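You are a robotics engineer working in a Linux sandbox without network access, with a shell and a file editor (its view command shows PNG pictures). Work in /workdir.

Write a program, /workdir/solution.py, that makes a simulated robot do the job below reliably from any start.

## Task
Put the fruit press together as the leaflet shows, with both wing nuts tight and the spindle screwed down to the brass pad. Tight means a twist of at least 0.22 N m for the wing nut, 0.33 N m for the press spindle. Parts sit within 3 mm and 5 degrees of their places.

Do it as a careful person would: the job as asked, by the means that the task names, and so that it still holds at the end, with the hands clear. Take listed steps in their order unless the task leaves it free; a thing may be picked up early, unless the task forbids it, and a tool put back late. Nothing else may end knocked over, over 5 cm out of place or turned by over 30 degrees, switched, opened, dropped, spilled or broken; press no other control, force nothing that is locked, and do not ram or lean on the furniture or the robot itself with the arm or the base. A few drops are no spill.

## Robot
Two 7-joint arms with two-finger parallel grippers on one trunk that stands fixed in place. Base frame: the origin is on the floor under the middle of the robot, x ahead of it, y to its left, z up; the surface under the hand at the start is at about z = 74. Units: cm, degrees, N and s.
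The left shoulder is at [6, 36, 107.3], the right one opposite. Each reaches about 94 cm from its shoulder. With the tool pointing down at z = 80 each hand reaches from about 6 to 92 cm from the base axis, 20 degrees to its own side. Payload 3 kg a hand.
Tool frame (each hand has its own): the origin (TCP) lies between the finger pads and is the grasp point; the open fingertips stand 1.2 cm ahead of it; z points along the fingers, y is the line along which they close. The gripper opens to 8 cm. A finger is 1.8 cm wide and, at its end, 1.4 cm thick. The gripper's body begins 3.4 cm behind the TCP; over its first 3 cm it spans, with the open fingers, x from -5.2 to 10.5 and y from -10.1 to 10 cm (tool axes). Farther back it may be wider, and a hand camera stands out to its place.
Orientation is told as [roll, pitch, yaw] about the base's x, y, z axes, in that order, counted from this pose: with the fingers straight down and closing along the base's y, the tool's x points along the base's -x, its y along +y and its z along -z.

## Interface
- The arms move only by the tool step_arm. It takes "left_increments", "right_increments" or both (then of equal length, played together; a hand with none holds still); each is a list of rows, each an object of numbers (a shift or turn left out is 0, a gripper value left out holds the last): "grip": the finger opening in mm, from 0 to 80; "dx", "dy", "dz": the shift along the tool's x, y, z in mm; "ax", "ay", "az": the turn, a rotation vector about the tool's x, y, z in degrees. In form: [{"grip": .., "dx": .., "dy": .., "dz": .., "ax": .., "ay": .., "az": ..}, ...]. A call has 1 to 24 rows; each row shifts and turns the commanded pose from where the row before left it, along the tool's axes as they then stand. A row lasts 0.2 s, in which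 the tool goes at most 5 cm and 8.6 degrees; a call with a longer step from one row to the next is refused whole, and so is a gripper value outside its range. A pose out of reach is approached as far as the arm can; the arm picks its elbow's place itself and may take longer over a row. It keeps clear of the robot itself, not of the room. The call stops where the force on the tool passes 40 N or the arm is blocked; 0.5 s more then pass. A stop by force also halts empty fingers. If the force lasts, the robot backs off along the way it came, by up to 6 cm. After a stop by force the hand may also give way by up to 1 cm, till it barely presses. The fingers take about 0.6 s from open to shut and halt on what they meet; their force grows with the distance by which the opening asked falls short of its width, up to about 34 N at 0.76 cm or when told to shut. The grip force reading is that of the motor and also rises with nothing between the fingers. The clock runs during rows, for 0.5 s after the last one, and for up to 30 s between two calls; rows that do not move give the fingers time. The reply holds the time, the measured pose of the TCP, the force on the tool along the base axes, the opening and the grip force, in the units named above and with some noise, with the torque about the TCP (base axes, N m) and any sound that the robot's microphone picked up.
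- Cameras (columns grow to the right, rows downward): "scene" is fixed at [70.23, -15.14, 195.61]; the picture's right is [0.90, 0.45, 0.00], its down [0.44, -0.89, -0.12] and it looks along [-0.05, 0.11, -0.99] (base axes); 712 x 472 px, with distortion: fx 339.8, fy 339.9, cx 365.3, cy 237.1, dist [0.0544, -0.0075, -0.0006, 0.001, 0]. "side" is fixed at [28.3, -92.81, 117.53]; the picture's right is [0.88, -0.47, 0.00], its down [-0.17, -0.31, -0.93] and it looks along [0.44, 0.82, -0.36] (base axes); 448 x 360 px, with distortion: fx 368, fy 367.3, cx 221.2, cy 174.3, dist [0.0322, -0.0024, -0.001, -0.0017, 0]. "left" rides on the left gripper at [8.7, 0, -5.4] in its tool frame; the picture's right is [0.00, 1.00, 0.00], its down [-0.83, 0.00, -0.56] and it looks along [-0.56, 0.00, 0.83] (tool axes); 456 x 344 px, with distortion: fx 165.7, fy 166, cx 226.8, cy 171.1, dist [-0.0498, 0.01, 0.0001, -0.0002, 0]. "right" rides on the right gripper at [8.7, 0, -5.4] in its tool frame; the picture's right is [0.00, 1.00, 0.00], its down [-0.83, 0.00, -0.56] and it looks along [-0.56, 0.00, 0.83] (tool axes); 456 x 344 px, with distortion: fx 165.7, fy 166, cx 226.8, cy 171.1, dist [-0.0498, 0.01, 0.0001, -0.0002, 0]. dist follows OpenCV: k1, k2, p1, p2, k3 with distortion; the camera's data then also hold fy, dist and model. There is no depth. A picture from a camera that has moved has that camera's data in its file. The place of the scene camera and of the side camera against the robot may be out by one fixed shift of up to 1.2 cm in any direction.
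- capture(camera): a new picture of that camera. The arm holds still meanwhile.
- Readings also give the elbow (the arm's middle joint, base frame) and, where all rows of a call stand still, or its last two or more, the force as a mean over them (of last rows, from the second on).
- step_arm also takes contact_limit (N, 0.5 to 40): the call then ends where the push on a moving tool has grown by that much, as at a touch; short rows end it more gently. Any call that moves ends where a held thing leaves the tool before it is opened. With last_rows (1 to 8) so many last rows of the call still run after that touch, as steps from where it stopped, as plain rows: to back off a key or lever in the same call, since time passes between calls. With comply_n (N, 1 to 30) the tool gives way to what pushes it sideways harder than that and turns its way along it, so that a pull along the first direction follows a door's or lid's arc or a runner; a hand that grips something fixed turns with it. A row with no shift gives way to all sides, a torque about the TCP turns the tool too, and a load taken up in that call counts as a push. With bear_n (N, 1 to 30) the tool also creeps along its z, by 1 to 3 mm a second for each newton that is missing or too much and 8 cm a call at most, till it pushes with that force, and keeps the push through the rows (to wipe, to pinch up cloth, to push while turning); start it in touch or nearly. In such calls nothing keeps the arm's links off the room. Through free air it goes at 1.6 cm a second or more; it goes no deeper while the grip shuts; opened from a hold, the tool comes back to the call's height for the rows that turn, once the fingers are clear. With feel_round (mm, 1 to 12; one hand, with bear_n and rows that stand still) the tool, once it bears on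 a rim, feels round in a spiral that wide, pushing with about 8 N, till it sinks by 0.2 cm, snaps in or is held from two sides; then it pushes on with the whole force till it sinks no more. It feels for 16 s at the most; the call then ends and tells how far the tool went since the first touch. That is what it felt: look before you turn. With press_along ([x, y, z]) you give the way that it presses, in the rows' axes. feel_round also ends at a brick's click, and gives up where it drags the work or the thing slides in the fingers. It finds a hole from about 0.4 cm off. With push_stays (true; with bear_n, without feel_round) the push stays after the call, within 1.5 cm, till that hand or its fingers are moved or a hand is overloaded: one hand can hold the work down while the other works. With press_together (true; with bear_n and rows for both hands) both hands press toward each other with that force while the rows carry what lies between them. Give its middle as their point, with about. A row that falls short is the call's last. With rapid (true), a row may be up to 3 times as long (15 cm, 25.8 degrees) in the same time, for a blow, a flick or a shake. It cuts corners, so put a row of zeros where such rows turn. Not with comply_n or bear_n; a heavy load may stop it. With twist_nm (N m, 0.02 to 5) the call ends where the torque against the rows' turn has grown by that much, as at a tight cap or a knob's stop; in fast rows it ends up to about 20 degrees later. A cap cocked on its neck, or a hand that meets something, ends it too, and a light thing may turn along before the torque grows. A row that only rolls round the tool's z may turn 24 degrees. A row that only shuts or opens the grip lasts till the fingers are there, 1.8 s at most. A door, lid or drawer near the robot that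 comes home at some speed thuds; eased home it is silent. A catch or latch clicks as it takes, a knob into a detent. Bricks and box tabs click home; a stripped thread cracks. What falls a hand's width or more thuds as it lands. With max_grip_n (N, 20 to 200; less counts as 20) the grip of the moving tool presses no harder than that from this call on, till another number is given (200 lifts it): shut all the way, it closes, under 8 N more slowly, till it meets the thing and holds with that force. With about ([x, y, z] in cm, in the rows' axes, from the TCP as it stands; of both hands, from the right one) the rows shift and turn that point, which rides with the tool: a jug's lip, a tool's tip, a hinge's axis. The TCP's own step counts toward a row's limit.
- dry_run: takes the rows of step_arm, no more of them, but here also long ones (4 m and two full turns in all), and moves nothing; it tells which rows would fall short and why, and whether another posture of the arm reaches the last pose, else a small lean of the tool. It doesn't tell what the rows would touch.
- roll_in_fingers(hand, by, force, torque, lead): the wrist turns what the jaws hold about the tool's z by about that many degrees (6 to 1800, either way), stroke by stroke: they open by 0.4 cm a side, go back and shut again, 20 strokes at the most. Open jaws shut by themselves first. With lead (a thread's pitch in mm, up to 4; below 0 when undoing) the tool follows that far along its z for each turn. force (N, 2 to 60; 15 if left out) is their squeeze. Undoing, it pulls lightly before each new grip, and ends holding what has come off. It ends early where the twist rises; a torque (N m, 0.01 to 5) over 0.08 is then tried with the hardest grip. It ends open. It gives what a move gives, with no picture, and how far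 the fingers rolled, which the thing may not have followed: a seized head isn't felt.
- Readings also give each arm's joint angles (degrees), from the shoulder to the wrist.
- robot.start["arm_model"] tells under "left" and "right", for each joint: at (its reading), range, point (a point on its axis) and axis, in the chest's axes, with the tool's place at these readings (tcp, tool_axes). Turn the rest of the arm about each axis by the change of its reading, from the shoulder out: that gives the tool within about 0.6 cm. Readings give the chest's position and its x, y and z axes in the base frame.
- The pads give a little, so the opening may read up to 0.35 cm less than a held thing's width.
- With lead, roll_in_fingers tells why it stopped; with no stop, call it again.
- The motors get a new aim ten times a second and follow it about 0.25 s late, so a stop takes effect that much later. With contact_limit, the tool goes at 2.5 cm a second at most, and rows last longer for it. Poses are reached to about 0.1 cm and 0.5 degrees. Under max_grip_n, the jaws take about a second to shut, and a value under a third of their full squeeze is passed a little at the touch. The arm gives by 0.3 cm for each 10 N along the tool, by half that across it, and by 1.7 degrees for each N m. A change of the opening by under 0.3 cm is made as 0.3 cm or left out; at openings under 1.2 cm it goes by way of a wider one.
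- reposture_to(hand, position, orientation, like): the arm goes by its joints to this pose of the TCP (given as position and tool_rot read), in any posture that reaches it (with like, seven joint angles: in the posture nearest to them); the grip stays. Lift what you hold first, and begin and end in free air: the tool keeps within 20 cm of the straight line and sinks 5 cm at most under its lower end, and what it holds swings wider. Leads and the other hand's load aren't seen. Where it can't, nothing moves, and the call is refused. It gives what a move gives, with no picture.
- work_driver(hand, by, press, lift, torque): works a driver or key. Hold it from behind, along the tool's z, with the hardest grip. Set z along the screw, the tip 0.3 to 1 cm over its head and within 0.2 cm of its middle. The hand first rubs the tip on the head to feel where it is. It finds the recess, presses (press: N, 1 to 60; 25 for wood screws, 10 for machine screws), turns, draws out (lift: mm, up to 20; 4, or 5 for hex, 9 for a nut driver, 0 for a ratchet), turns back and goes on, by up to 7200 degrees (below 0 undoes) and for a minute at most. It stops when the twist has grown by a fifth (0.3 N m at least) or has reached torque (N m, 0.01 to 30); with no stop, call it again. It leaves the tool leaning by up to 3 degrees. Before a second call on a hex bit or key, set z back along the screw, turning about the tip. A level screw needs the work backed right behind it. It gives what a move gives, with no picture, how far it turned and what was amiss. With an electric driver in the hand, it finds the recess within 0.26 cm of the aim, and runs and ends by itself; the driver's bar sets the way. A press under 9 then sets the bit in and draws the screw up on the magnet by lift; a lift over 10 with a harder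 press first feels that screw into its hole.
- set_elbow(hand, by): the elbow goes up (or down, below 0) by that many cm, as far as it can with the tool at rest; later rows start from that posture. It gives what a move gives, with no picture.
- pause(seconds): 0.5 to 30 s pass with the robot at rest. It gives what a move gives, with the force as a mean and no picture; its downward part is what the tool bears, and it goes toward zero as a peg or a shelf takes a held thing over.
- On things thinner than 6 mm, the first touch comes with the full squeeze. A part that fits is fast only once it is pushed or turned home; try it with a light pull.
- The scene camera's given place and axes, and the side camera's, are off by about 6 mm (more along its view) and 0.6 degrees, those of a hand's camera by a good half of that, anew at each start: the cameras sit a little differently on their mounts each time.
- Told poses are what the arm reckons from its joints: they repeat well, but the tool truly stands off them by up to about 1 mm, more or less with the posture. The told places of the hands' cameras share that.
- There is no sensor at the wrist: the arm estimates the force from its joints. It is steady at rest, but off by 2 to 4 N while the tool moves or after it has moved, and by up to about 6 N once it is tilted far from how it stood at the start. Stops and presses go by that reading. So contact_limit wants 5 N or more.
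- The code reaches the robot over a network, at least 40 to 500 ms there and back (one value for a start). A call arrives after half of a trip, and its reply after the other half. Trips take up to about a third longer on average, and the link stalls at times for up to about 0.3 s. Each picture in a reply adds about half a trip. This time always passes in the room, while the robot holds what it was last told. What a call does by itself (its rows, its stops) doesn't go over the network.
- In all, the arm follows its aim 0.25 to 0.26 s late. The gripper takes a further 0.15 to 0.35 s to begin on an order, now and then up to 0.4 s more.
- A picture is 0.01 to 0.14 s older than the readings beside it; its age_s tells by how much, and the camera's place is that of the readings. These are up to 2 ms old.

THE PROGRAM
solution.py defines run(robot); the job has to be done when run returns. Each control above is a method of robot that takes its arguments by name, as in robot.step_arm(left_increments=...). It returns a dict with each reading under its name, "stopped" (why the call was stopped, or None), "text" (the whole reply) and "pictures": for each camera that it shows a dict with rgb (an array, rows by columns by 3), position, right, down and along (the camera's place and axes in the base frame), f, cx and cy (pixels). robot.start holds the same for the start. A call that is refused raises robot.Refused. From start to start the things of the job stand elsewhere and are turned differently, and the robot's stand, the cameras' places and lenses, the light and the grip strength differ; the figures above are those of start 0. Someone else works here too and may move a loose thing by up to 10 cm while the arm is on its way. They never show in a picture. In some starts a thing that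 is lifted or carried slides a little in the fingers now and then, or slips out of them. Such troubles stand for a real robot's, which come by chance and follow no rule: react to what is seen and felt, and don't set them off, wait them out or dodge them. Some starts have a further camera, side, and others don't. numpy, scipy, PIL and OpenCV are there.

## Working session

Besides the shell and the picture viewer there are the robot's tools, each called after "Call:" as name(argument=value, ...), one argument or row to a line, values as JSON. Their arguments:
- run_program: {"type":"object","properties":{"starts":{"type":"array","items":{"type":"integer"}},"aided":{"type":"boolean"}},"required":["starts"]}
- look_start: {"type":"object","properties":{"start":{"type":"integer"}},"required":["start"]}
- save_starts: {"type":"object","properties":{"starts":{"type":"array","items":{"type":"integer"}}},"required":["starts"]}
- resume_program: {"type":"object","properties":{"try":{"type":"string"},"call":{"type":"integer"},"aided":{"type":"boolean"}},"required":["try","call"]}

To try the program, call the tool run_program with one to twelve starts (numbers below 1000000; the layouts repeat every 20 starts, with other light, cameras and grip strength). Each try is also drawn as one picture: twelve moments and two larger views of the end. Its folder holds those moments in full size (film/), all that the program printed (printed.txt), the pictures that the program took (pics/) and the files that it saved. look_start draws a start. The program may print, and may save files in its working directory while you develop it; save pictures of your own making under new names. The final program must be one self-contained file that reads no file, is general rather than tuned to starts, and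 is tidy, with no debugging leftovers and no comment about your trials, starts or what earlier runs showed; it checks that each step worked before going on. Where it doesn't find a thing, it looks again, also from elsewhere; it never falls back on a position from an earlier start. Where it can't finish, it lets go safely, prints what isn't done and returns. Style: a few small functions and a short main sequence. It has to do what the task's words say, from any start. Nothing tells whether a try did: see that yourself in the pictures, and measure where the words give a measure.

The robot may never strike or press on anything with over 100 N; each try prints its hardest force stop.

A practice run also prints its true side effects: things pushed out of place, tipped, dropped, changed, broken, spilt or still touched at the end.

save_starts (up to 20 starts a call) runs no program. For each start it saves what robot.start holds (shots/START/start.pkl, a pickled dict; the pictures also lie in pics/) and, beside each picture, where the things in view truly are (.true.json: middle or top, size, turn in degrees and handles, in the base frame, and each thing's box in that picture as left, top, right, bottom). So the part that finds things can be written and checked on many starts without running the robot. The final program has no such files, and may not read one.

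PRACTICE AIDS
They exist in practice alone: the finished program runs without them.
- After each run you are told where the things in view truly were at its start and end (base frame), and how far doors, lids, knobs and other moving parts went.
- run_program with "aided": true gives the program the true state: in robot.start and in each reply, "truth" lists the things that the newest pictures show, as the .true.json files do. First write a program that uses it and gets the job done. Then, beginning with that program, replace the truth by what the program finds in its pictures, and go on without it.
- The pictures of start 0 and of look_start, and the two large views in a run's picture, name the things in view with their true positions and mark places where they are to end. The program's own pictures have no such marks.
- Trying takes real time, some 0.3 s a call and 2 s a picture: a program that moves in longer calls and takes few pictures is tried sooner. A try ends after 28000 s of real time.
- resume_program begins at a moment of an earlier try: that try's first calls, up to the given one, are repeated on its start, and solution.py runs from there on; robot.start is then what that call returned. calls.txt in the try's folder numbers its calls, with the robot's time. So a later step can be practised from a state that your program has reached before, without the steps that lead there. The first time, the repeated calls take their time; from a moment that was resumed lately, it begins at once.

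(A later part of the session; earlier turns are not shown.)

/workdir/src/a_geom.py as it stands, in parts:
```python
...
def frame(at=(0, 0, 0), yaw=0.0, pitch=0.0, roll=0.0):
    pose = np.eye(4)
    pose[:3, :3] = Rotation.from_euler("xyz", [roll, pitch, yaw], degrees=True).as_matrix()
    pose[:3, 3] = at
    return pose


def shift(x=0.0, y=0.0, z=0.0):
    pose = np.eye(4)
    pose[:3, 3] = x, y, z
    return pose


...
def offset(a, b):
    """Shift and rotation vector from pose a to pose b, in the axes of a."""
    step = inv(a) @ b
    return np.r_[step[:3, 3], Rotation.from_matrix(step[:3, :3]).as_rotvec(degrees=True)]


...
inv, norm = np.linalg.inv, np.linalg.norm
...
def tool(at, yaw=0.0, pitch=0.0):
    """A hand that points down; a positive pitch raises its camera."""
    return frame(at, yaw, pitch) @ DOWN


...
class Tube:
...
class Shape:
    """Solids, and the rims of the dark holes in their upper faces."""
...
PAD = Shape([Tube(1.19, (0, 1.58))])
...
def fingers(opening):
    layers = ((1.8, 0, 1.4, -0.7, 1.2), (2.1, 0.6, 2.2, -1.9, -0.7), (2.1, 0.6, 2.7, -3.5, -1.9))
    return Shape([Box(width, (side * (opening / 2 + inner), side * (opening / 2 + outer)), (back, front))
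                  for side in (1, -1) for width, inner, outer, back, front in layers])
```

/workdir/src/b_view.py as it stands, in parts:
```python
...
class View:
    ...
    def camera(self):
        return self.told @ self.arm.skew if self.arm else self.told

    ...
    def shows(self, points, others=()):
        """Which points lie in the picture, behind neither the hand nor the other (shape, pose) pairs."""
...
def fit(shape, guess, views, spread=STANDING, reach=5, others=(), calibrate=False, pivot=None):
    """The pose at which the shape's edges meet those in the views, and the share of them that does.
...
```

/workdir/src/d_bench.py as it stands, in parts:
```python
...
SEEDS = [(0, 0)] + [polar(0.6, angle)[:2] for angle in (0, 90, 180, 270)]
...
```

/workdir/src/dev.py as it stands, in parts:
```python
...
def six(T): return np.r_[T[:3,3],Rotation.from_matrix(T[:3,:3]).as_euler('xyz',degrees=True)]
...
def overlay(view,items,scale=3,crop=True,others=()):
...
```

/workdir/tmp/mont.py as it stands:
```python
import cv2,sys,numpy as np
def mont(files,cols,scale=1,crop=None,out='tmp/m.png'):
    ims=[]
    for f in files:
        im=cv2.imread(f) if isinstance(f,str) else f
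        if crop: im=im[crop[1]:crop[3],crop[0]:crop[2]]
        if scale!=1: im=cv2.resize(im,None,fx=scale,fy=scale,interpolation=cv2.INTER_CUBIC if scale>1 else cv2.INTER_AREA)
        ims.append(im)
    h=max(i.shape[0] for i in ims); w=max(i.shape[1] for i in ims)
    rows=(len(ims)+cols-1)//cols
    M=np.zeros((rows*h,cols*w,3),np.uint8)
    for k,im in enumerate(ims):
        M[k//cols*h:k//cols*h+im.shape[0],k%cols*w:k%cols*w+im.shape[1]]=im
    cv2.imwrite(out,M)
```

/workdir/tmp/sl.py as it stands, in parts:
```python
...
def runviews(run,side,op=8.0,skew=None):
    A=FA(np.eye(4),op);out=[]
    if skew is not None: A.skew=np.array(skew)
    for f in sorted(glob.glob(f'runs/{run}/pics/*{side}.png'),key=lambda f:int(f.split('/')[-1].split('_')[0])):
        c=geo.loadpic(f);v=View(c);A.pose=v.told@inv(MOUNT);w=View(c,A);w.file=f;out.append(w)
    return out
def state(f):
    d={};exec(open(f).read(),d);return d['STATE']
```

```bash
cd /workdir && cat src/e_hands.py src/f_screw.py
```

```text
# ---------------------------------------------------------------- taking and placing

FIRM, SLID = (0.1, 0.05, 0.04, 0.2, 0.25, 0.3), (0.6, 0.08, 0.6, 0.5, 8, 0.5)


def crowding(bench, arm, hand, opening, but, own):
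    """A cost for a hand's pose: how near it comes to other things, and to the ends of its reach."""
    obstacles = [(shape, pose) for shape, pose in bench.others(*but) if apart(pose, hand) < 42]
    palm = np.r_[gaps([(PALM, hand)], obstacles + [own]), min(1.5, carry(hand, PALM.skin)[:, 2].min() - TABLE)]
    tips = np.r_[gaps([(fingers(opening), hand)], obstacles, 1.0), gaps([(fingers(opening), hand)], [own], 0.2) * 5]
    if min(palm.min() - 0.2, tips.min() - 0.1) < 0:
        return np.inf
    return ((1.5 - palm) ** 2).sum() + ((1.0 - tips) ** 2).sum()


def hidden(bench, thing, pose, hand):
    """Whether a stave stands between the hand's camera and the foot of a thing."""
    eye, foot = up(hand @ MOUNT, 2)[:3, 3], carry(pose, [(0, 0, 0.5)])
    return any(shape.hides(carry(inv(place), foot), carry(inv(place), eye), 0.3)[0]
               for shape, place in bench.near(pose, thing) if shape is STAVE is thing.shape)


def strain(arm, hand, rise):
    stretch, twist = max(arm.stretch(hand), arm.stretch(up(hand, rise))), abs(arm.twist(hand))
    if lean(hand @ DOWN) > 45:
        twist = 8 * abs(arm.twist(hand))
        return 0.001 * twist if -120 < arm.twist(hand) < 30 else np.inf
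    if stretch > -0.6 or twist > 155:
        return np.inf
    return 0.03 * max(0, stretch + 5) ** 2 + 0.001 * twist + 0.02 * max(0, twist - 135)


def choose(bench, arm, thing, grasps, opening, seats, release):
    """The best of the (cost, grasp) pairs and of the seats: clear of other things, and in reach at both ends."""
    bench.call(arm)
    ranked, done, refusals = [], itertools.count(), 0
    for cost, grasp in grasps:
        cost += strain(arm, thing.pose @ grasp, 12)
        ranked += [(cost + strain(arm, seat @ grasp, 16), next(done), 0, grasp, seat) for seat in seats]
    ranked = sorted(entry for entry in ranked if entry[0] < np.inf)
    at_source = {}
    while ranked and ranked[0][0] < np.inf and refusals < 60:
        cost, number, stage, grasp, seat = heapq.heappop(ranked)
        if stage == 0:
            if id(grasp) not in at_source:
                at_source[id(grasp)] = crowding(bench, arm, thing.pose @ grasp, opening, [thing], (thing.shape, thing.pose))
            heapq.heappush(ranked, (cost + at_source[id(grasp)], number, 1, grasp, seat))
        elif stage == 1:
            cost += crowding(bench, arm, seat @ grasp, release, [thing], (thing.shape, seat))
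            cost += 0.5 * hidden(bench, thing, up(seat, 2), seat @ grasp)
            heapq.heappush(ranked, (cost, number, 2, grasp, seat))
        elif arm.reaches([up(thing.pose @ grasp, 12), thing.pose @ grasp, up(seat @ grasp, 16), seat @ grasp]):
            print("choose", thing.name, round(cost, 2), six(thing.pose @ grasp @ DOWN), six(seat @ grasp @ DOWN))  # dev
            return grasp, seat
        else:
            refusals += 1
    raise NoWay(f"no way to take the {thing.name} to its place")


def take(bench, arm, thing, grasp, opening, width):
    """Looks twice on the way down, shuts the fingers on the thing and lifts it a little."""
    stand = thing.base or thing
    bench.cross(arm, up(thing.pose @ grasp, 9), grip=opening)
    for height in (9, 3):
        arm.go(up(thing.pose @ grasp, height), pace=2.5)
        if bench.sight(stand, [arm.look()], reach=7) > 2:
            raise Setback(f"the {thing.name} has been moved")
    arm.go(up(thing.pose @ grasp, 1.8), pace=1.5)
    if arm.move(thing.pose @ grasp, pace=1, contact_limit=12):
        raise Setback(f"the fingers met something at the {thing.name}")
    arm.grip(0)
    show(arm, "  shut")  # dev
    if abs(arm.opening - width) > 0.3:
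        raise Setback(f"the fingers missed the {thing.name}")
    held = inv(arm.pose) @ thing.pose
    arm.load, arm.held, arm.source = thing, shift(y=(inv(grasp) - held)[1, 3]) @ held, (thing.base, thing.local)
    thing.base, thing.local = None, None
    arm.go(up(arm.aim, max(2.5, thing.depth + 1)), pace=1)


def in_hand(bench, arm, view):
    """Corrects how the load lies in the fingers."""
    firm, slid = (fit(arm.load.shape, view.hand @ arm.held, [view], spread, reach, bench.near(view.hand), pivot=view.hand)
                  for spread, reach in ((FIRM, 3), (SLID, 9)))
    pose, support = slid if slid[1] > firm[1] + 0.08 else firm
    print("  held", offset(view.hand, firm[0] @ inv(arm.held)), round(firm[1], 2), offset(view.hand, slid[0] @ inv(arm.held)), round(slid[1], 2))  # dev
    if support < 0.5:
        snapshot(view, [(arm.load.shape, pose)], "slid")  # dev
        raise Setback(f"the {arm.load.name} does not lie in the fingers as it did")
    arm.held = inv(view.hand) @ pose
    return arm.load.shape, pose


def line_up(bench, arm, base, seat, height, watch):
    """Brings the load to that height over its seat on the base, by what the camera shows of both."""
    for _ in range(4):
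        arm.go(up(base.pose @ seat, height) @ inv(arm.held), pace=2)
        view = arm.look()
        load = in_hand(bench, arm, view)
        if watch:
            bench.sight(base, [view], 4, load)
        snapshot(view, [load, (bench.whole(base), base.pose)], "up")  # dev
        miss = offset(up(base.pose @ seat, height), load[1])
        print("  miss", miss)  # dev
        if norm(miss[:2]) < 0.15 and norm(miss[3:]) < 1:
            break


def insert(bench, arm, base, seat, entries, watch=True):
    """Lowers the load to its seat, past the heights at which it meets its counterpart."""
    bench.cross(arm, up(base.pose @ seat, entries[0] + 0.5) @ inv(arm.held))
    view = arm.look()
    load = in_hand(bench, arm, view)
    if watch:
        bench.sight(base, [view], 6, load)
    for entry, next_entry in zip(entries, [*entries[1:], -1.0]):
        for aside in ASIDE:
            line_up(bench, arm, base, seat, entry + 0.4, watch)
            goal = shift(*aside) @ base.pose @ seat
            arm.go(up(goal, entry + 0.3) @ inv(arm.held))
            if not arm.move(up(goal, entry - 0.5) @ inv(arm.held), pace=0.3, contact_limit=8):
                arm.move(up(goal, next_entry + 0.5) @ inv(arm.held), pace=0.4, contact_limit=10)
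            left = (arm.pose @ arm.held - goal)[2, 3]
            show(arm, "  lowered, %.2f left" % left)  # dev
            if left < (next_entry + 0.7 if next_entry > 0 else max(0.25, min(entry / 2, 0.6))):
                break
        else:
            raise Setback(f"the {arm.load.name} does not go in")


def release(bench, arm, base, seat, depth, play=1.25):
    thing, arm.load = arm.load, None
    thing.base, thing.local, thing.height, thing.depth = base, seat, base.height + seat[2, 3], depth
    arm.grip(arm.opening + play)
    arm.go(arm.aim @ shift(z=-4.5), pace=1.5)
    view = arm.look()
    pose, support = fit(thing.shape, thing.pose, [view], (0.3, 0.3, 0.3, 3, 3, 3), 4, bench.near(thing.pose, thing))
    print("  stands", offset(thing.pose, pose), round(support, 2))  # dev
    snapshot(view, [(thing.shape, pose)], "stands")  # dev


ASIDE = [(0, 0), (0, 0)] + [polar(radius, angle)[:2] for radius in (0.12, 0.22) for angle in (0, 180, 90, 270)]


def set_down(bench, arm, place):
    """Puts the load on the table."""
    thing = arm.load
    bench.travel(arm, up(place, 1) @ inv(arm.held))
    arm.move(up(place, -0.2) @ inv(arm.held), pace=0.3, contact_limit=6)
    arm.load, thing.local, thing.height, thing.depth, thing.sure = None, place, place[2, 3], 0, False
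    arm.grip(arm.opening + 1.6)
    arm.go(arm.aim @ shift(z=-4.5), pace=1.5)


def fetch(bench, arm, thing, grasps, width, base, seats, play=1.6):
    """Takes a thing by a grasp that suits one of the seats on the base, and tells which."""
    bench.find(arm, base)
    bench.find(arm, thing)
    grasp, seat = choose(bench, arm, thing, grasps, width + play, [base.pose @ seat for seat in seats], width + 1.2)
    seat = inv(base.pose) @ seat
    take(bench, arm, thing, grasp, width + play, width)
    return seat


def transfer(bench, arm, thing, grasps, width, base, seats, entries, play=1.6):
    seat = fetch(bench, arm, thing, grasps, width, base, seats, play)
    insert(bench, arm, base, seat, entries)
    release(bench, arm, base, seat, entries[0])


def move_aside(bench, arm, thing, grasps, width, suits):
    """Moves a thing to a free place on the table that suits the next step."""
    grasp, place = choose(bench, arm, thing, grasps, width + 1.6, [*filter(suits, bench.free_places(thing))], width + 1.6)
    take(bench, arm, thing, grasp, width + 1.6, width)
    set_down(bench, arm, place)


def turns(pose, step):
    return [pose @ frame(yaw=yaw) for yaw in range(0, 360, step)]


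def wall_grasps(radius, z):
    return [(0.015 * abs(pitch), frame(yaw=angle) @ tool((0, radius, z + 0.006 * abs(pitch)), yaw, pitch))
            for angle in range(0, 360, 15) for yaw in (0, 180) for pitch in (0, 15, 28, -15)]


def top_grasps(z, step, pitches=(0, 15, -15, 28)):
    return [(0.015 * abs(pitch), tool((0, 0, z), yaw, pitch)) for yaw in range(0, 360, step) for pitch in pitches]


def sight_rods(bench, arm, hand):
    """Corrects the pan's place by a look straight down each rod, with the hand turned as given."""
    views = []
    for rod in RODS:
        eye = carry(bench.pan.pose @ rod, (0, 0, ROD_TOP + 8.5))
        bench.travel(arm, arm.within_reach(shift(*(eye - (hand @ MOUNT)[:3, 3])) @ hand))
        views.append(arm.look())
    guess = up(bench.pan.pose, TABLE - bench.pan.pose[2, 3])
    pose, support = fit(TIPS, guess, views, reach=6)
    print("  rods", offset(bench.pan.pose, pose), round(support, 2))  # dev
    for v in views: snapshot(v, [(TIPS, pose)], "rod")  # dev
    if support < 0.4:
        raise Setback("the rods are not where they were")
    bench.pan.put(pose)


# ---------------------------------------------------------------- threads

def stroke(hand, axis, angle, lead=0.0, step=22.5):
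    """Poses of a hand that turns clockwise about an upright axis and follows a thread."""
    count = max(1, int(np.ceil(abs(angle) / step)))
    return [shift(*axis, -lead * part / 360) @ frame(yaw=-part) @ shift(*-axis) @ hand for part in np.linspace(0, angle, count + 1)[1:]]


def wound_back(arm, place):
    """The heading from which the wrist can turn farthest clockwise."""
    return arm.azimuth(place) - 45 * arm.sign + 140


def catch_thread(arm, axis, lead):
    """Presses the load on its thread and turns it in. Tells whether it then holds against a light pull."""
    arm.move(up(arm.aim, -0.18))
    arm.send(arm.rows(stroke(arm.aim, axis, 270, lead, 15)))
    show(arm, "  turned in")  # dev
    turned_in = arm.pose
    arm.move(up(turned_in, 0.55))
    show(arm, "  pulled")  # dev
    holds = arm.pose[2, 3] < turned_in[2, 3] + 0.25
    arm.move(turned_in)
    return holds


def resists(arm, axis, torque):
    """Turns on in small steps. Tells whether the twist rises to that torque."""
    for _ in range(14):
        arm.send(arm.rows(stroke(arm.aim, axis, 2.5)) + [{}, {}])
        show(arm, "  tight?")  # dev
        if arm.torque[2] > torque:
            return True
    return False


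def screw_down(arm, axis, lead, lowest, lift):
    """Turns the load by half turns until it is tight, keeping the hand over the lowest height. Tells the turns made."""
    width, last, turned = arm.opening, wound_back(arm, arm.pose) - 225, 0
    for _ in range(30):
        end = tool((*axis, max(arm.aim[2, 3], lowest)), heading(arm.pose @ DOWN))
        if arm.angles(end)[2] < last + 60:
            arm.grip(5.2)
            poses = [up(end, lift), *stroke(up(end, lift), axis, -180)]
            arm.send(arm.rows(poses + [up(poses[-1], -lift)]))
            arm.grip(0)
        if abs(arm.opening - width) > 0.4:
            raise Setback(f"the fingers missed the {arm.load.name}")
        before, angle = arm.pose, arm.angles(arm.aim)[2] - last
        stopped = arm.send(arm.rows(stroke(arm.aim, axis, angle, lead, 11)), twist_nm=0.45)
        turned += (arm.angles(before)[2] - arm.angles(arm.pose)[2]) / 360
        show(arm, "  stroke %s %.2f" % (axis, turned))  # dev
        if stopped and resists(arm, axis, 0.65):
            return turned
        if not stopped and abs(angle - 180) < 50:
            axis = 0.3 * axis + 0.35 * (before + arm.pose)[:2, 3]
    raise Setback(f"the {arm.load.name} does not get tight")


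def fasten(bench, arm, top, lead, travel, lift):
    """Screws the load down by that travel, on the thread that begins at a place on the crossbar."""
    bar = bench.bar
    seat = top @ frame(yaw=wound_back(arm, bar.pose @ top) - heading(bar.pose @ top @ inv(arm.held) @ DOWN))
    bench.cross(arm, up(bar.pose @ seat, 1) @ inv(arm.held))
    for aside in ASIDE:
        line_up(bench, arm, bar, seat, 0.9, True)
        goal = shift(*aside) @ bar.pose @ seat
        arm.go(up(goal, 0.6) @ inv(arm.held))
        touched = arm.move(up(goal, -0.6) @ inv(arm.held), pace=0.15, contact_limit=6)
        print("  touch at", (arm.pose @ arm.held - goal)[2, 3])  # dev
        if touched and catch_thread(arm, goal[:2, 3], lead):
            break
    else:
        raise Setback(f"the {arm.load.name} does not catch its thread")
    arm.source = None
    turned = screw_down(arm, goal[:2, 3], lead, (goal @ inv(arm.held))[2, 3] - travel + 0.1, lift)
    release(bench, arm, bar, inv(bar.pose) @ up(level(arm.pose @ arm.held), goal[2, 3] - travel - (arm.pose @ arm.held)[2, 3]), 0, 3.2)
    return turned + 0.75 > 0.7 * travel / lead
```

```bash
cd /workdir && cat src/g_job.py src/dev.py; cat tmp/sl.py
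```

```text
# ---------------------------------------------------------------- the job

def calibrate(bench, arm, thing):
    bench.find(arm, thing)
    bench.calibrate(arm, thing)


def seat_ring(bench):
    transfer(bench, bench.left, bench.ring, wall_grasps(6.15, 1.5), 2.2, bench.pan, turns(shift(z=FLOOR), 180),
             [ROD_TOP - FLOOR, SHOULDER - FLOOR], 2.2)


def seat_stave(bench, stave):
    """Fills the free socket farthest from the left arm; one beyond its reach by way of the right arm."""
    def move(arm, sockets):
        transfer(bench, arm, stave, top_grasps(9.6, 180), 1.0, ring, [seat for socket in sockets for seat in turns(socket, 180)], [1.6])

    ring, left, right = bench.ring, bench.left, bench.right
    taken = [other.local for other in bench.riders(ring) if other is not stave]
    free = [socket for socket in SOCKETS if all(apart(socket, place) > 1.5 for place in taken)]
    goal = max(free, key=lambda socket: apart(ring.pose @ socket, shift(*left.shoulder)))
    try:
        move(left, [goal])
    except NoWay:
        if stave.base is not ring:
            move(left, [socket for socket in free if right.stretch(ring.pose @ socket @ tool((0, 0, 20))) < -4])
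        move(right, [goal])


def seat_hoop(bench):
    transfer(bench, bench.right, bench.hoop, wall_grasps(6.1, 1.45), 2.1, bench.ring, turns(shift(z=9.4), 15), [1.0], 2.2)


def seat_ram(bench):
    transfer(bench, bench.right, bench.ram, top_grasps(10.1, 15), 3.8, bench.ring, turns(shift(), 15), [10.9, 2.0])


def seat_pad(bench):
    transfer(bench, bench.right, bench.pad, top_grasps(2.2, 15, (0,)), 2.35, bench.ram, turns(shift(z=10.1), 15), [0.7])


def seat_bar(bench):
    arm, pan, bar = bench.right, bench.pan, bench.bar
    bench.find(arm, pan)
    bench.find(arm, bar)
    grasp, seat = choose(bench, arm, bar, top_grasps(1.5, 180, (0,)), 5.2, turns(up(pan.pose, SHOULDER), 180), 4.4)
    hand, seat = seat @ grasp, inv(pan.pose) @ seat
    sight_rods(bench, arm, hand)
    take(bench, arm, bar, grasp, 5.2, 3.2)
    insert(bench, arm, pan, seat, [ROD_TOP - SHOULDER], watch=False)
    release(bench, arm, pan, seat, ROD_TOP - SHOULDER)


def fasten_nut(bench, nut, rod):
    """Screws a nut on with the arm that reaches its rod; the other arm first brings it into reach if need be."""
    top, grasps = rod @ shift(z=ROD_TOP - SHOULDER), top_grasps(1.5, 180, (0,))
    arm, other = bench.right, bench.left
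    bench.find(arm, nut)
    if arm.stretch(bench.bar.pose @ top @ tool((0, 0, 4))) > -1.5:
        arm, other = other, arm
    if arm.stretch(nut.pose @ tool((0, 0, 1.5))) > -1.5:
        move_aside(bench, other, nut, grasps, 1.7, lambda place: arm.stretch(place @ tool((0, 0, 1.5))) < -4)
    fetch(bench, arm, nut, grasps, 1.7, bench.bar, turns(top, 45), 1.9)
    fasten(bench, arm, top, 0.15, 1.0, 0)


def stand_spindle(bench):
    """Takes the lying spindle by its shaft and stands it in the block."""
    arm, spindle, block = bench.right, bench.spindle, bench.block
    grasps = [(cost, inv(LYING) @ tool((2.7, 0, 1.6), 0, pitch)) for cost, pitch in ((0, -20), (0.3, -10))]
    try:
        seat = fetch(bench, arm, spindle, grasps, 1.3, block, turns(shift(z=0.6), 15))
    except NoWay:
        others = [(0.1 * abs(y), inv(LYING) @ tool((x, y, 1.5), yaw + turn))
                  for x, y, yaw in ((2.7, 0, 0), (0, 2.4, 90), (0, -2.4, 90), (0, 3.6, 90), (0, -3.6, 90)) for turn in (0, 180)]
        move_aside(bench, arm, spindle, others, 1.35, lambda place: abs(arm.twist(place @ grasps[0][1])) < 60
                   and crowding(bench, arm, place @ grasps[0][1], 2.9, [spindle], (SPINDLE, place)) < 1)
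        seat = fetch(bench, arm, spindle, grasps, 1.3, block, turns(shift(z=0.6), 15))
    bench.travel(arm, up(block.pose @ seat, 3) @ inv(arm.held) @ shift(z=-7))
    bench.sight(block, [arm.look()], 6, (SPINDLE, arm.pose @ arm.held))
    insert(bench, arm, block, seat, [3.0], watch=False)
    release(bench, arm, block, seat, 3.0)


def fasten_spindle(bench):
    if bench.spindle.base is not bench.block:
        stand_spindle(bench)
    top = shift(z=1.2)
    fetch(bench, bench.right, bench.spindle, [(0, tool((0, 0, 7.9), yaw)) for yaw in (90, 270)], 2.35, bench.bar, turns(top, 45), 2.0)
    fasten(bench, bench.right, top, 0.4, 1.7, 2.0)


def recover(bench):
    """Puts back what a hand still holds, and takes no place for granted any more."""
    for arm in (bench.left, bench.right):
        if arm.busy:
            snapshot(arm.look() if not arm.load or arm.opening > 0.3 else View(arm.robot.capture(camera=arm.side)["pictures"][arm.side], arm), [], "setback")  # dev
        if arm.load and (arm.opening < 0.3 or not arm.source):
            raise Lost(f"the {arm.load.name} is lost")
        if arm.busy:
            arm.move(up(arm.aim, 3), pace=1, grip=None if arm.load else min(8, arm.opening + 2))
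        if arm.load:
            base, local = arm.source
            if base:
                insert(bench, arm, base, local, [arm.load.depth], watch=base is not bench.block)
                release(bench, arm, base, local, arm.load.depth)
            else:
                set_down(bench, arm, local)
    for thing in bench.things:
        thing.sure = False


class Lost(Exception):
    pass


def insist(bench, step, *args):
    print("#####", step.__name__); bench.left.send([{}]); dump(bench)  # dev
    for _ in range(4):
        try:
            return step(bench, *args)
        except Setback as setback:
            print("Setback:", setback)
            recover(bench)
    raise Lost("too many setbacks")


def steps(bench):
    yield "the survey", Bench.survey
    yield "the right camera's check", calibrate, bench.right, bench.bar
    yield "the left camera's check", calibrate, bench.left, bench.ring
    yield "the ring", seat_ring
    for stave in sorted(bench.staves, key=lambda stave: stave.pose[1, 3]):
        yield "the staves", seat_stave, stave
    yield "the hoop", seat_hoop
    yield "the ram", seat_ram
    yield "the pad", seat_pad
    yield "the crossbar", seat_bar
    nuts = sorted(bench.nuts, key=lambda nut: np.inf if nut.local is None else nut.pose[1, 3] - nut.pose[0, 3])
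    for nut, rod in zip(nuts, sorted(RODS, key=lambda rod: (bench.bar.pose @ rod)[1, 3])):
        yield "the wing nuts", fasten_nut, nut, rod
    yield "the spindle", fasten_spindle


def run(robot):
    bench = Bench(robot)
    for name, *step in steps(bench):
        try:
            insist(bench, *step)
        except (Lost, Setback) as trouble:
            print(f"Not done: {name} and all that follows ({trouble}).")
            return
    bench.park(bench.right)
    print("The press is together.")


# ---- development helpers
import pickle, time, os
np.set_printoptions(precision=2, suppress=True, linewidth=200)
LOG=[]
def six(T): return np.r_[T[:3,3],Rotation.from_matrix(T[:3,:3]).as_euler('xyz',degrees=True)]
def show(A,t=''):
    r=A.reply
    print(t,'t=%.1f'%r['clock'],six(A.pose@DOWN),'F',A.force,'T',A.torque,'open',A.opening,r[A.side+'_finger_force'],(r['stopped'] or '')[:60],
          {k:v for k,v in r.items() if not k.startswith(('left','right','chest')) and k not in('text','pictures','clock','stopped') and not k.startswith('stopped')} or '')
def overlay(view,items,scale=3,crop=True,others=()):
    im=cv2.resize(np.clip(255*(view.rgb/255)**.75,0,255).astype(np.uint8)[:,:,::-1],None,fx=scale,fy=scale,interpolation=cv2.INTER_CUBIC);al=[]
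    for shape,pose in items:
        e=shape.edges(carry(inv(pose),view.camera[:3,3]));P=carry(pose,e[:,:3]);P=P[view.shows(P,others)]
        uv=view.pixels(P);al.append(uv)
        for u,v in (uv+.5)*scale-.5: cv2.circle(im,(int(round(u)),int(round(v))),1,(0,255,0),-1)
    uv=np.vstack(al) if al else []
    if crop and len(uv):
        a=np.clip(uv.min(0)-14,0,None).astype(int)*scale;b=(uv.max(0)+14).astype(int)*scale;im=im[a[1]:b[1],a[0]:b[0]]
    return im
def save(name,view,items,**k): cv2.imwrite(name+'.png',overlay(view,items,**k))
def lit(T): return 'np.array(%s)'%np.round(T,6).tolist()
SHOT=itertools.count()
def snapshot(view,items,tag):
    n=next(SHOT);cv2.imwrite('s%03d_%s.jpg'%(n,tag),overlay(view,items,scale=2,crop=False));print('    [s%03d]'%n)
def dump(B):
    st=dict(things=[(B.things.index(t.base) if t.base else None,None if t.local is None else t.local.tolist()) for t in B.things],extra=[(float(t.height),t.depth,t.sure) for t in B.things],
            arms=[(a.skew.tolist(),B.things.index(a.load) if a.load else None,None if a.held is None else a.held.tolist(),a.busy) for a in (B.left,B.right)])
    t=max(B.left.reply['clock'],B.right.reply['clock']);open('state_%05.0f.txt'%(t*10),'w').write('STATE='+repr(st)+'\n');print('=== state at',t)
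def restore(B):
    for t,(b,l) in zip(B.things,STATE['things']): t.base,t.local=None if b is None else B.things[b],None if l is None else np.array(l)
    for t in B.things:
        if t.base:
            r=t
            while r.base: r=r.base
            t.height=round(TABLE+t.pose[2,3]-r.pose[2,3],1)
    for t,e in zip(B.things,STATE.get('extra',[])): t.height,t.depth,t.sure=e
    for a,(s,l,h,b) in zip((B.left,B.right),STATE['arms']): a.skew,a.load,a.held,a.busy=np.array(s),None if l is None else B.things[l],None if h is None else np.array(h),b
import sys,pickle,glob; sys.path.insert(0,'/workdir/tmp')
exec(''.join(open(f).read() for f in sorted(glob.glob('/workdir/src/[a-g]_*.py')))+open('/workdir/src/dev.py').read())
from mont import mont
class FA:
    def __init__(s,pose,op): s.pose,s.opening,s.skew=pose,op,np.eye(4)
def survey_views(f):
    o,s=pickle.load(open(f,'rb')); return [View(p,FA(pose,op)) for _,pose,op,p in o],View(s)
import geo
def runviews(run,side,op=8.0,skew=None):
    A=FA(np.eye(4),op);out=[]
    if skew is not None: A.skew=np.array(skew)
    for f in sorted(glob.glob(f'runs/{run}/pics/*{side}.png'),key=lambda f:int(f.split('/')[-1].split('_')[0])):
        c=geo.loadpic(f);v=View(c);A.pose=v.told@inv(MOUNT);w=View(c,A);w.file=f;out.append(w)
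    return out
def state(f):
    d={};exec(open(f).read(),d);return d['STATE']
```

```bash
cd /workdir && cat tmp/m13.py; tail -40 runs/024_start2/printed.txt | cut -c1-220; ls runs/024_start2/pics | tail -20; ls runs
```

```text
def run(robot):
    B=Bench(robot);L,R=B.left,B.right;restore(B);S=B.spindle;block=B.block;bar=B.bar
    grasp,seat=choose(B,R,S,[(0,tool((0,0,7.9),y)) for y in(90,270)],4.4,turns(bar.pose@shift(z=1),30),4.4)
    take(B,R,S,grasp,4.4,2.35)
    R.go(up(R.aim,3))
    top=shift(z=1.0);place=bar.pose@top
    seat=top@frame(yaw=wound_back(R,place)-heading(place@inv(R.held)@DOWN))
    B.cross(R,up(bar.pose@seat,1.3)@inv(R.held))
    line_up(B,R,bar,seat,1.2,True)
    R.send([{}]);dump(B)
    goal=bar.pose@seat;axis=goal[:2,3]
    R.move(up(goal,-.8)@inv(R.held),pace=.2,contact_limit=6);print('tip over bar top',(R.pose@R.held)[2,3]-bar.pose[2,3]-1.6)
    print(catch_thread(R,axis,.4))
    R.send([{}]);dump(B)
    screw_down(R,axis,.4,bar.pose[2,3]+6.5,4.4,2.0,.7)
    print('tip over bar top',(R.pose@R.held)[2,3]-bar.pose[2,3]-1.6)
    R.load=None;R.grip(5);R.go(up(R.aim,5));v=R.look()
    p=frame((*axis,74+14.68),heading(R.pose@R.held));p,s=fit(SPINDLE,p,[v],(.1,.1,.5,0,0,15),8);print(six(p),s);snapshot(v,[(SPINDLE,p)],'end')
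    B.park(R);dump(B)
dry right hand would fall short: row 1, 2, 4, 5 (row 1: joint 4 at its end (1 is at the shoulder); short by 0.8 cm and 6.0 degrees; another posture of the arm reaches the last pose)
dry right hand would fall short: row 1, 2, 4, 5 (row 1: joint 4 at its end (1 is at the shoulder); short by 0.8 cm and 6.0 degrees; another posture of the arm reaches the last pose)
dry right hand would fall short: row 1, 2, 4, 5 (row 1: joint 4 at its end (1 is at the shoulder); short by 0.8 cm and 6.0 degrees; another posture of the arm reaches the last pose)
dry right hand would fall short: row 1, 2, 4, 5 (row 1: joint 4 at its end (1 is at the shoulder); short by 0.8 cm and 6.0 degrees; another posture of the arm reaches the last pose)
dry right hand would fall short: row 2, 3, 5, 6 (row 2: joint 2, 4 at its end (1 is at the shoulder); short by 2.0 cm and 59.0 degrees; another posture of the arm reaches the last pose)
dry right hand would fall short: row 1, 2, 4, 5 (row 1: joint 4 at its end (1 is at the shoulder); short by 0.8 cm and 6.0 degrees; another posture of the arm reaches the last pose)
dry right hand would fall short: row 2, 3, 5, 6 (row 2: joint 2, 4 at its end (1 is at the shoulder); short by 2.0 cm and 59.0 degrees; another posture of the arm reaches the last pose)
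dry right hand would fall short: row 1, 2, 4, 5 (row 1: joint 4 at its end (1 is at the shoulder); short by 0.8 cm and 6.0 degrees; another posture of the arm reaches the last pose)
dry right hand would fall short: row 2, 3, 5, 6 (row 2: joint 2, 4 at its end (1 is at the shoulder); short by 2.0 cm and 59.0 degrees; another posture of the arm reaches the last pose)
dry right hand would fall short: row 2, 3, 5, 6 (row 2: joint 2, 4 at its end (1 is at the shoulder); short by 2.0 cm and 59.0 degrees; another posture of the arm reaches the last pose)
dry right hand would fall short: row 2, 3, 5, 6 (row 2: joint 2, 4 at its end (1 is at the shoulder); short by 2.0 cm and 59.0 degrees; another posture of the arm reaches the last pose)
dry right hand would fall short: row 2, 3, 5, 6 (row 2: joint 2, 4 at its end (1 is at the shoulder); short by 2.0 cm and 59.0 degrees; another posture of the arm reaches the last pose)
dry right hand would fall short: row 2, 3, 5, 6 (row 2: joint 2, 4 at its end (1 is at the shoulder); short by 2.0 cm and 59.0 degrees; another posture of the arm reaches the last pose)
dry right hand would fall short: row 2, 3, 4, 5, 6 (row 2: joint 2, 4 at its end (1 is at the shoulder); short by 2.0 cm and 59.0 degrees; another posture of the arm reaches the last pose)
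dry right hand would fall short: row 2, 3, 5, 6 (row 2: joint 2, 4 at its end (1 is at the shoulder); short by 2.0 cm and 59.0 degrees; another posture of the arm reaches the last pose)
dry right hand would fall short: row 1, 2, 4, 5 (row 1: joint 4 at its end (1 is at the shoulder); short by 0.8 cm and 6.0 degrees; another posture of the arm reaches the last pose)
dry right hand would fall short: row 1, 2, 3, 5, 6 (row 1: joint 4 at its end (1 is at the shoulder); short by 0.8 cm and 6.0 degrees; another posture of the arm reaches the last pose)
dry right hand would fall short: row 1, 2, 4, 5 (row 1: joint 4 at its end (1 is at the shoulder); short by 0.8 cm and 6.0 degrees; another posture of the arm reaches the last pose)
dry right hand would fall short: row 2, 3, 4 (row 2: joint 2, 4 at its end (1 is at the shoulder); short by 2.0 cm and 59.0 degrees; another posture of the arm reaches the last pose)
dry right hand would fall short: row 2, 3, 5, 6 (row 2: joint 2, 4 at its end (1 is at the shoulder); short by 2.0 cm and 59.0 degrees; another posture of the arm reaches the last pose)
dry right hand would fall short: row 2, 3, 4, 6, 7 (row 2: joint 2, 4 at its end (1 is at the shoulder); short by 2.0 cm and 59.0 degrees; another posture of the arm reaches the last pose)
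dry right hand would fall short: row 1, 2, 3, 5, 6 (row 1: joint 4 at its end (1 is at the shoulder); short by 0.8 cm and 6.0 degrees; another posture of the arm reaches the last pose)
dry right hand would fall short: row 2, 3, 5, 6 (row 2: joint 2, 4 at its end (1 is at the shoulder); short by 2.0 cm and 59.0 degrees; another posture of the arm reaches the last pose)
dry right hand would fall short: row 1, 2, 4, 5 (row 1: joint 4 at its end (1 is at the shoulder); short by 0.8 cm and 6.0 degrees; another posture of the arm reaches the last pose)
dry right hand would fall short: row 2, 3, 4 (row 2: joint 2, 4 at its end (1 is at the shoulder); short by 2.0 cm and 59.0 degrees; another posture of the arm reaches the last pose)
dry right hand would fall short: row 1, 2, 4, 5 (row 1: joint 4 at its end (1 is at the shoulder); short by 0.8 cm and 6.0 degrees; another posture of the arm reaches the last pose)
dry right hand would fall short: row 1, 2, 3, 5, 6 (row 1: joint 4 at its end (1 is at the shoulder); short by 0.8 cm and 6.0 degrees; another posture of the arm reaches the last pose)
dry right hand would fall short: row 1, 2, 4, 5 (row 1: joint 4 at its end (1 is at the shoulder); short by 0.8 cm and 6.0 degrees; another posture of the arm reaches the last pose)
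dry right hand would fall short: row 1, 2, 3, 5, 6 (row 1: joint 4 at its end (1 is at the shoulder); short by 0.8 cm and 6.0 degrees; another posture of the arm reaches the last pose)
dry right hand would fall short: row 1, 2, 4, 5 (row 1: joint 4 at its end (1 is at the shoulder); short by 0.8 cm and 6.0 degrees; another posture of the arm reaches the last pose)
dry right hand would fall short: row 1, 2, 3, 5, 6 (row 1: joint 4 at its end (1 is at the shoulder); short by 0.8 cm and 6.0 degrees; another posture of the arm reaches the last pose)
dry right hand would fall short: row 2, 3, 4 (row 2: joint 2, 4 at its end (1 is at the shoulder); short by 2.0 cm and 59.0 degrees; another posture of the arm reaches the last pose)
dry right hand would fall short: row 2, 3, 5, 6 (row 2: joint 2, 4 at its end (1 is at the shoulder); short by 2.0 cm and 59.0 degrees; another posture of the arm reaches the last pose)
dry right hand would fall short: row 2, 3, 4 (row 2: joint 2, 4 at its end (1 is at the shoulder); short by 2.0 cm and 59.0 degrees; another posture of the arm reaches the last pose)
dry right hand would fall short: row 2, 3, 5, 6 (row 2: joint 2, 4 at its end (1 is at the shoulder); short by 2.0 cm and 59.0 degrees; another posture of the arm reaches the last pose)
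dry right hand would fall short: row 2, 3, 4 (row 2: joint 2, 4 at its end (1 is at the shoulder); short by 2.0 cm and 59.0 degrees; another posture of the arm reaches the last pose)
dry right hand would fall short: row 2, 3, 5, 6 (row 2: joint 2, 4 at its end (1 is at the shoulder); short by 2.0 cm and 59.0 degrees; another posture of the arm reaches the last pose)
Setback: no way to take the pad to its place
    [s039]
Not done: the pad and all that follows (too many setbacks).
590_right.json
590_right.png
596_right.json
596_right.png
600_right.json
600_right.png
642_right.json
642_right.png
647_right.json
647_right.png
651_right.json
651_right.png
693_right.json
693_right.png
699_right.json
699_right.png
703_right.json
703_right.png
745_right.json
745_right.png
002_start16
003_start16
004_start16
005_start16
006_start16
007_start16
008_start0
008_start1
008_start10
008_start11
008_start2
008_start3
008_start4
008_start5
008_start6
008_start7
008_start8
008_start9
009_start18
009_start3
010_start16
011_start16
012_start16
013_start16
014_start16
015_start16
016_start16
017_start16
018_start16
019_start16
020_start16
021_start16
022_start16
023_start16
024_start0
024_start1
024_start2
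024_start3
```

```bash
cd /workdir && grep -v "^dry" runs/024_start2/printed.txt | tail -42 | cut -c1-200; cat > tmp/p1.py <<'E'
from sl import *
st=state('runs/024_start2/state_06222.txt')
V=runviews('024_start2','right',8,st['arms'][1][0])[-12:]
p=np.array(st['things'][6][1]);print(six(p))
models={'old':PAD,'two':Shape([Tube(1.19,(0,1.45)),Tube(1.09,(1.45,1.58))]),'r109':Shape([Tube(1.09,(0,1.58))]),'r114':Shape([Tube(1.14,(0,1.58))])}
ims=[]
for v in V:
    e=v.camera[:3,3]-p[:3,3]
    print(v.file[-14:],'dist %.1f ang %.0f'%(norm(e),np.degrees(np.arctan2(norm(e[:2]),e[2]))))
    if not v.shows(p[None,:3,3])[0] or norm(e)>25: continue
    for n,m in models.items():
        q,s=max((fit(m,shift(*sd,0)@p,[v],(1.5,1.5,.04,0,0,0),6) for sd in SEEDS),key=lambda r:r[1]);print('   ',n,q[:3,3],round(s,2))
    ims.append(overlay(v,[(PAD,q)],scale=8))
cv2.imwrite('tmp/o.png',np.hstack([cv2.resize(i,(300,300)) for i in ims[:4]]))
E
python3 tmp/p1.py
```

```text
  sight ram [0.   0.02 0.   0.   0.   0.  ] 0.91
  shut t=595.3 [ 64.21 -41.61  84.07  -0.1   -0.1   44.9 ] F [ 4.  -1.9  0.6] T [0.18 0.28 0.03] open 3.75 43.9  
  held [0.03 0.03 0.   0.12 0.05 0.  ] 0.95 [0.02 0.03 0.01 0.16 0.12 0.  ] 0.95
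  sight ring [-0.   -0.04 -0.02  0.    0.   -0.79] 0.75
  held [-0.04 -0.02  0.01 -0.04  0.06 -0.  ] 0.95 [-0.06 -0.02  0.03 -0.05  0.21 -0.  ] 0.95
  sight ring [-0.02  0.02 -0.07  0.    0.    0.37] 0.78
    [s033]
  miss [ 0.04 -0.05  0.03 -0.21  0.1  -0.28]
  lowered, 2.59 left t=612.2 [52.2  -0.64 89.6  -0.   -0.6  43.4 ] F [-0.1 -1.3 -0.8] T [ 0.04 -0.12  0.14] open 3.75 44.1  
  held [ 0.04 -0.   -0.02 -0.    0.15 -0.  ] 0.78 [ 0.06 -0.01 -0.03  0.02  0.26 -0.  ] 0.78
  sight ring [ 0.01 -0.03 -0.09  0.    0.   -0.65] 0.69
    [s034]
  miss [ 0.03  0.02  0.12  0.18 -0.15  0.46]
  STOP t=618.0 [52.33 -0.58 87.08 -0.   -0.7  42.9 ] F [ 1.5 -0.9  1.3] T [0.18 0.07 0.18] open 3.75 44.6 stopped in row 6 (right hand): the force on the tool changed 
  lowered, 0.17 left t=618.0 [52.33 -0.58 87.08 -0.   -0.7  42.9 ] F [ 1.5 -0.9  1.3] T [0.18 0.07 0.18] open 3.75 44.6 stopped in row 6 (right hand): the force on the tool changed 
  stands [ 0.02  0.    0.13 -0.37  0.34 -0.  ] 0.87
    [s035]
##### seat_pad
=== state at 622.2
spot pad [ 29.67 -39.33  74.     0.     0.     0.  ] 0.94
  sight pad [ 0.5   0.02 -0.    0.    0.    0.  ] 0.59
Setback: no way to take the pad to its place
    [s036]
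spot pan [52.73 -0.74 74.    0.    0.    0.  ] 0.62
  sight pan [0.01 0.58 0.04 0.   0.   3.8 ] 0.59
spot pad [ 29.84 -39.31  74.     0.     0.     0.  ] 0.96
  sight pad [ 0.33  0.03 -0.    0.    0.    0.  ] 0.65
Setback: no way to take the pad to its place
    [s037]
spot pan [52.15 -0.34 74.    0.    0.    0.  ] 0.63
  sight pan [-0.35 -0.01  0.03  0.    0.    0.13] 0.58
spot pad [ 29.84 -39.28  74.     0.     0.     0.  ] 0.95
  sight pad [ 0.34 -0.02 -0.    0.    0.    0.  ] 0.62
Setback: no way to take the pad to its place
    [s038]
spot pan [52.48 -0.36 74.    0.    0.    0.  ] 0.63
  sight pan [-0.35  0.32  0.06  0.    0.    4.08] 0.57
spot pad [ 29.84 -39.3   74.     0.     0.     0.  ] 0.96
  sight pad [ 0.09 -0.04 -0.    0.    0.    0.  ] 0.62
Setback: no way to take the pad to its place
    [s039]
Not done: the pad and all that follows (too many setbacks).
[ 30. -39.  74.   0.   0.   0.]
/543_right.png dist 42.6 ang 58
/548_right.png dist 19.5 ang 4
    old [ 30.17 -39.31  74.  ] 0.62
    two [ 30.05 -39.29  73.99] 0.5
    r109 [ 30.04 -39.29  74.  ] 1.0
    r114 [ 30.11 -39.3   74.  ] 0.7
/590_right.png dist 19.5 ang 4
    old [ 30.16 -39.31  74.  ] 0.62
    two [ 30.04 -39.29  73.99] 0.5
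    r109 [ 30.04 -39.29  74.  ] 1.0
    r114 [ 30.1 -39.3  74. ] 0.67
/596_right.png dist 51.2 ang 56
/600_right.png dist 19.4 ang 4
    old [ 30.17 -39.28  74.  ] 0.65
    two [ 30.05 -39.27  73.99] 0.57
    r109 [ 30.04 -39.27  74.  ] 1.0
    r114 [ 30.11 -39.27  74.  ] 0.73
/642_right.png dist 19.4 ang 4
    old [ 30.16 -39.29  74.  ] 0.65
    two [ 30.04 -39.28  73.99] 0.57
    r109 [ 30.03 -39.28  74.  ] 1.0
    r114 [ 30.09 -39.28  74.  ] 0.73
/647_right.png dist 51.2 ang 56
/651_right.png dist 19.3 ang 4
    old [ 30.17 -39.3   74.  ] 0.62
    two [ 30.06 -39.28  73.99] 0.57
    r109 [ 30.05 -39.28  74.  ] 1.0
    r114 [ 30.11 -39.3   74.  ] 0.73
/693_right.png dist 19.3 ang 4
    old [ 30.17 -39.33  74.  ] 0.59
    two [ 30.06 -39.27  73.99] 0.58
    r109 [ 30.05 -39.28  74.  ] 1.0
    r114 [ 30.11 -39.32  74.  ] 0.7
/699_right.png dist 51.2 ang 56
/703_right.png dist 19.4 ang 4
    old [ 29.93 -39.33  74.  ] 0.62
    two [ 30.03 -39.3   73.99] 0.77
    r109 [ 30.04 -39.31  74.  ] 1.0
    r114 [ 29.98 -39.27  74.  ] 0.87
/745_right.png dist 19.4 ang 4
    old [ 30.15 -39.39  74.  ] 0.65
    two [ 30.03 -39.29  74.  ] 0.77
    r109 [ 30.05 -39.31  74.  ] 1.0
    r114 [ 30.09 -39.36  74.  ] 0.73
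```

```bash
cd /workdir && grep -l "choose pad" runs/*/printed.txt; f=$(grep -l "choose pad" runs/*/printed.txt | tail -1); grep -A22 -B4 "choose pad" $f | cut -c1-190; ls $(dirname $f) | tr '\n' ' '; ls $(dirname $f)/pics | grep png | tr '\n' ' '
```

```text
runs/013_start16/printed.txt
choose pad 1.01 [ 42.33 -38.67  76.2    0.     0.    45.  ] [55.62  3.48 89.    0.    0.   72.24]
  sight pad [-0.06 -0.09 -0.    0.    0.    0.  ] 0.97
  sight pad [-0.05 -0.01 -0.01  0.    0.    0.  ] 0.71
  shut t=631.0 [ 42.17 -38.84  76.16  -0.1    0.    45.1 ] F [-1.  -0.9 -1.3] T [ 0.09 -0.15  0.  ] open 2.27 26.0  
  held [-0.03  0.02 -0.01 -0.01 -0.01 -0.  ] 0.72 [-0.24  0.03  0.05 -0.05  2.1  -0.  ] 0.89
  sight ram [-0.07  0.13 -0.07  0.    0.   -0.  ] 0.9
  held [-0.04 -0.01  0.01  0.01  0.02  0.  ] 1.0 [ 0.59 -0.02 -0.31  0.03 -0.39  0.  ] 1.0
  sight ram [ 0.01  0.15 -0.01  0.    0.   -0.  ] 0.63
    [s000]
  miss [-0.06 -0.13 -0.03 -0.05  0.25 -0.24]
  lowered, 0.29 left t=644.2 [55.54  3.38 89.24 -0.   -1.9  72.1 ] F [0.1 0.9 0.5] T [0.   0.   0.06] open 2.27 26.5 stopped in row 3 (right hand): the force on the tool changed 
  held [ 0.    0.    0.01 -0.    0.02 -0.  ] 0.83 [ 0.6  -0.06 -0.2   0.05 -2.28  0.01] 0.83
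  sight ram [ 0.01 -0.05  0.01  0.    0.   -0.  ] 0.68
    [s001]
  miss [-0.08  0.04 -0.04  0.21 -0.15  0.26]
  lowered, 0.25 left t=649.6 [55.48  3.36 89.22 -0.5  -2.4  72.6 ] F [0.1 0.2 0.4] T [-0.06  0.01 -0.08] open 2.27 26.3 stopped in row 4 (right hand): the force on the tool changed 
  held [-0.05  0.01  0.01 -0.    0.02 -0.  ] 1.0 [ 0.78 -0.02 -0.35  0.   -2.27  0.  ] 1.0
  sight ram [-0.01  0.03 -0.    0.    0.   -0.  ] 0.69
    [s002]
  miss [ 0.02  0.01 -0.05 -0.08  0.29 -0.24]
  lowered, 0.25 left t=654.8 [55.63  3.31 89.22 -0.1  -2.2  72.5 ] F [2.  1.9 0.1] T [-0.16  0.07 -0.11] open 2.27 25.6 stopped in row 4 (right hand): the force on the tool changed 
  stands [ 0.14 -0.09  0.07  0.22  0.72 -0.  ] 0.76
    [s003]
calls.txt film film.png pics printed.txt s000_up.jpg s001_up.jpg s002_up.jpg s003_stands.jpg s004_rod.jpg s005_rod.jpg s006_up.jpg s007_stands.jpg solution.py state_06588.txt state_06954.txt 555_right.png 558_right.png 566_right.png 569_right.png 575_right.png 581_right.png 588_right.png 593_right.png 596_right.png 601_right.png 604_right.png 611_right.png 614_right.png 621_right.png 
```

```bash
cd /workdir && cat > tmp/p1.py <<'E'
from sl import *
st=state('runs/013_start16/state_06588.txt')
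V=runviews('013_start16','right',4,st['arms'][1][0])[:7]
models={'old':PAD,'r109':Shape([Tube(1.09,(0,1.58))]),'mix':Shape([Tube(1.19,(0,.3)),Tube(1.09,(.3,1.58))]),'mix2':Shape([Tube(1.19,(0.1,1.2)),Tube(1.09,(1.2,1.58))])}
ims=[]
for k,v in enumerate(V[:6]):
    if k<2: p=frame((42.2,-38.8,74));sp=(1.5,1.5,.04,0,0,0)
    else: p=v.hand@inv(tool((0,0,2.2)));v.jaws=fingers(2.27);sp=(.3,.3,.04,0,0,0)
    e=v.camera[:3,3]-p[:3,3]
    print(v.file[-14:],'dist %.1f ang %.0f'%(norm(e),np.degrees(np.arctan2(norm(e[:2]),e[2]))))
    for n,m in models.items():
        q,s=fit(m,p,[v],sp,4);print('   ',n,offset(p,q)[:3],round(s,2))
        if n=='old':ims.append(overlay(v,[(m,q)],scale=8))
cv2.imwrite('tmp/o.png',np.hstack([cv2.resize(i,(300,300)) for i in ims[:4]]))
E
python3 tmp/p1.py
```

```text
/555_right.png dist 18.6 ang 28
    old [ 0.08  0.04 -0.  ] 0.97
    r109 [ 0.16 -0.01  0.  ] 0.62
    mix [0.16 0.05 0.  ] 0.71
    mix2 [0.13 0.04 0.01] 0.78
/558_right.png dist 13.6 ang 40
    old [ 0.03  0.03 -0.01] 0.74
    r109 [0.09 0.01 0.01] 0.81
    mix [0.1  0.07 0.  ] 0.67
    mix2 [0.12 0.06 0.  ] 0.63
/566_right.png dist 11.5 ang 49
    old [0.39 0.03 0.  ] 0.88
    r109 [ 0.33 -0.01  0.02] 0.53
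    mix [-0.01  0.    0.  ] 0.29
    mix2 [0.31 0.01 0.02] 0.28
/569_right.png dist 11.5 ang 51
    old [0.11 0.03 0.01] 0.56
    r109 [0.01 0.05 0.  ] 0.37
    mix [0.04 0.02 0.  ] 0.57
    mix2 [0.01 0.02 0.  ] 0.41
/575_right.png dist 11.5 ang 52
    old [ 0.07 -0.11  0.01] 0.55
    r109 [0.01 0.03 0.  ] 0.37
    mix [ 0.05 -0.06  0.  ] 0.57
    mix2 [-0.03 -0.09  0.  ] 0.41
/581_right.png dist 11.5 ang 51
    old [-0.   -0.02  0.  ] 0.61
    r109 [-0.1  -0.08 -0.  ] 0.43
    mix [0.   0.01 0.  ] 0.72
    mix2 [-0.1  -0.02  0.  ] 0.44
```

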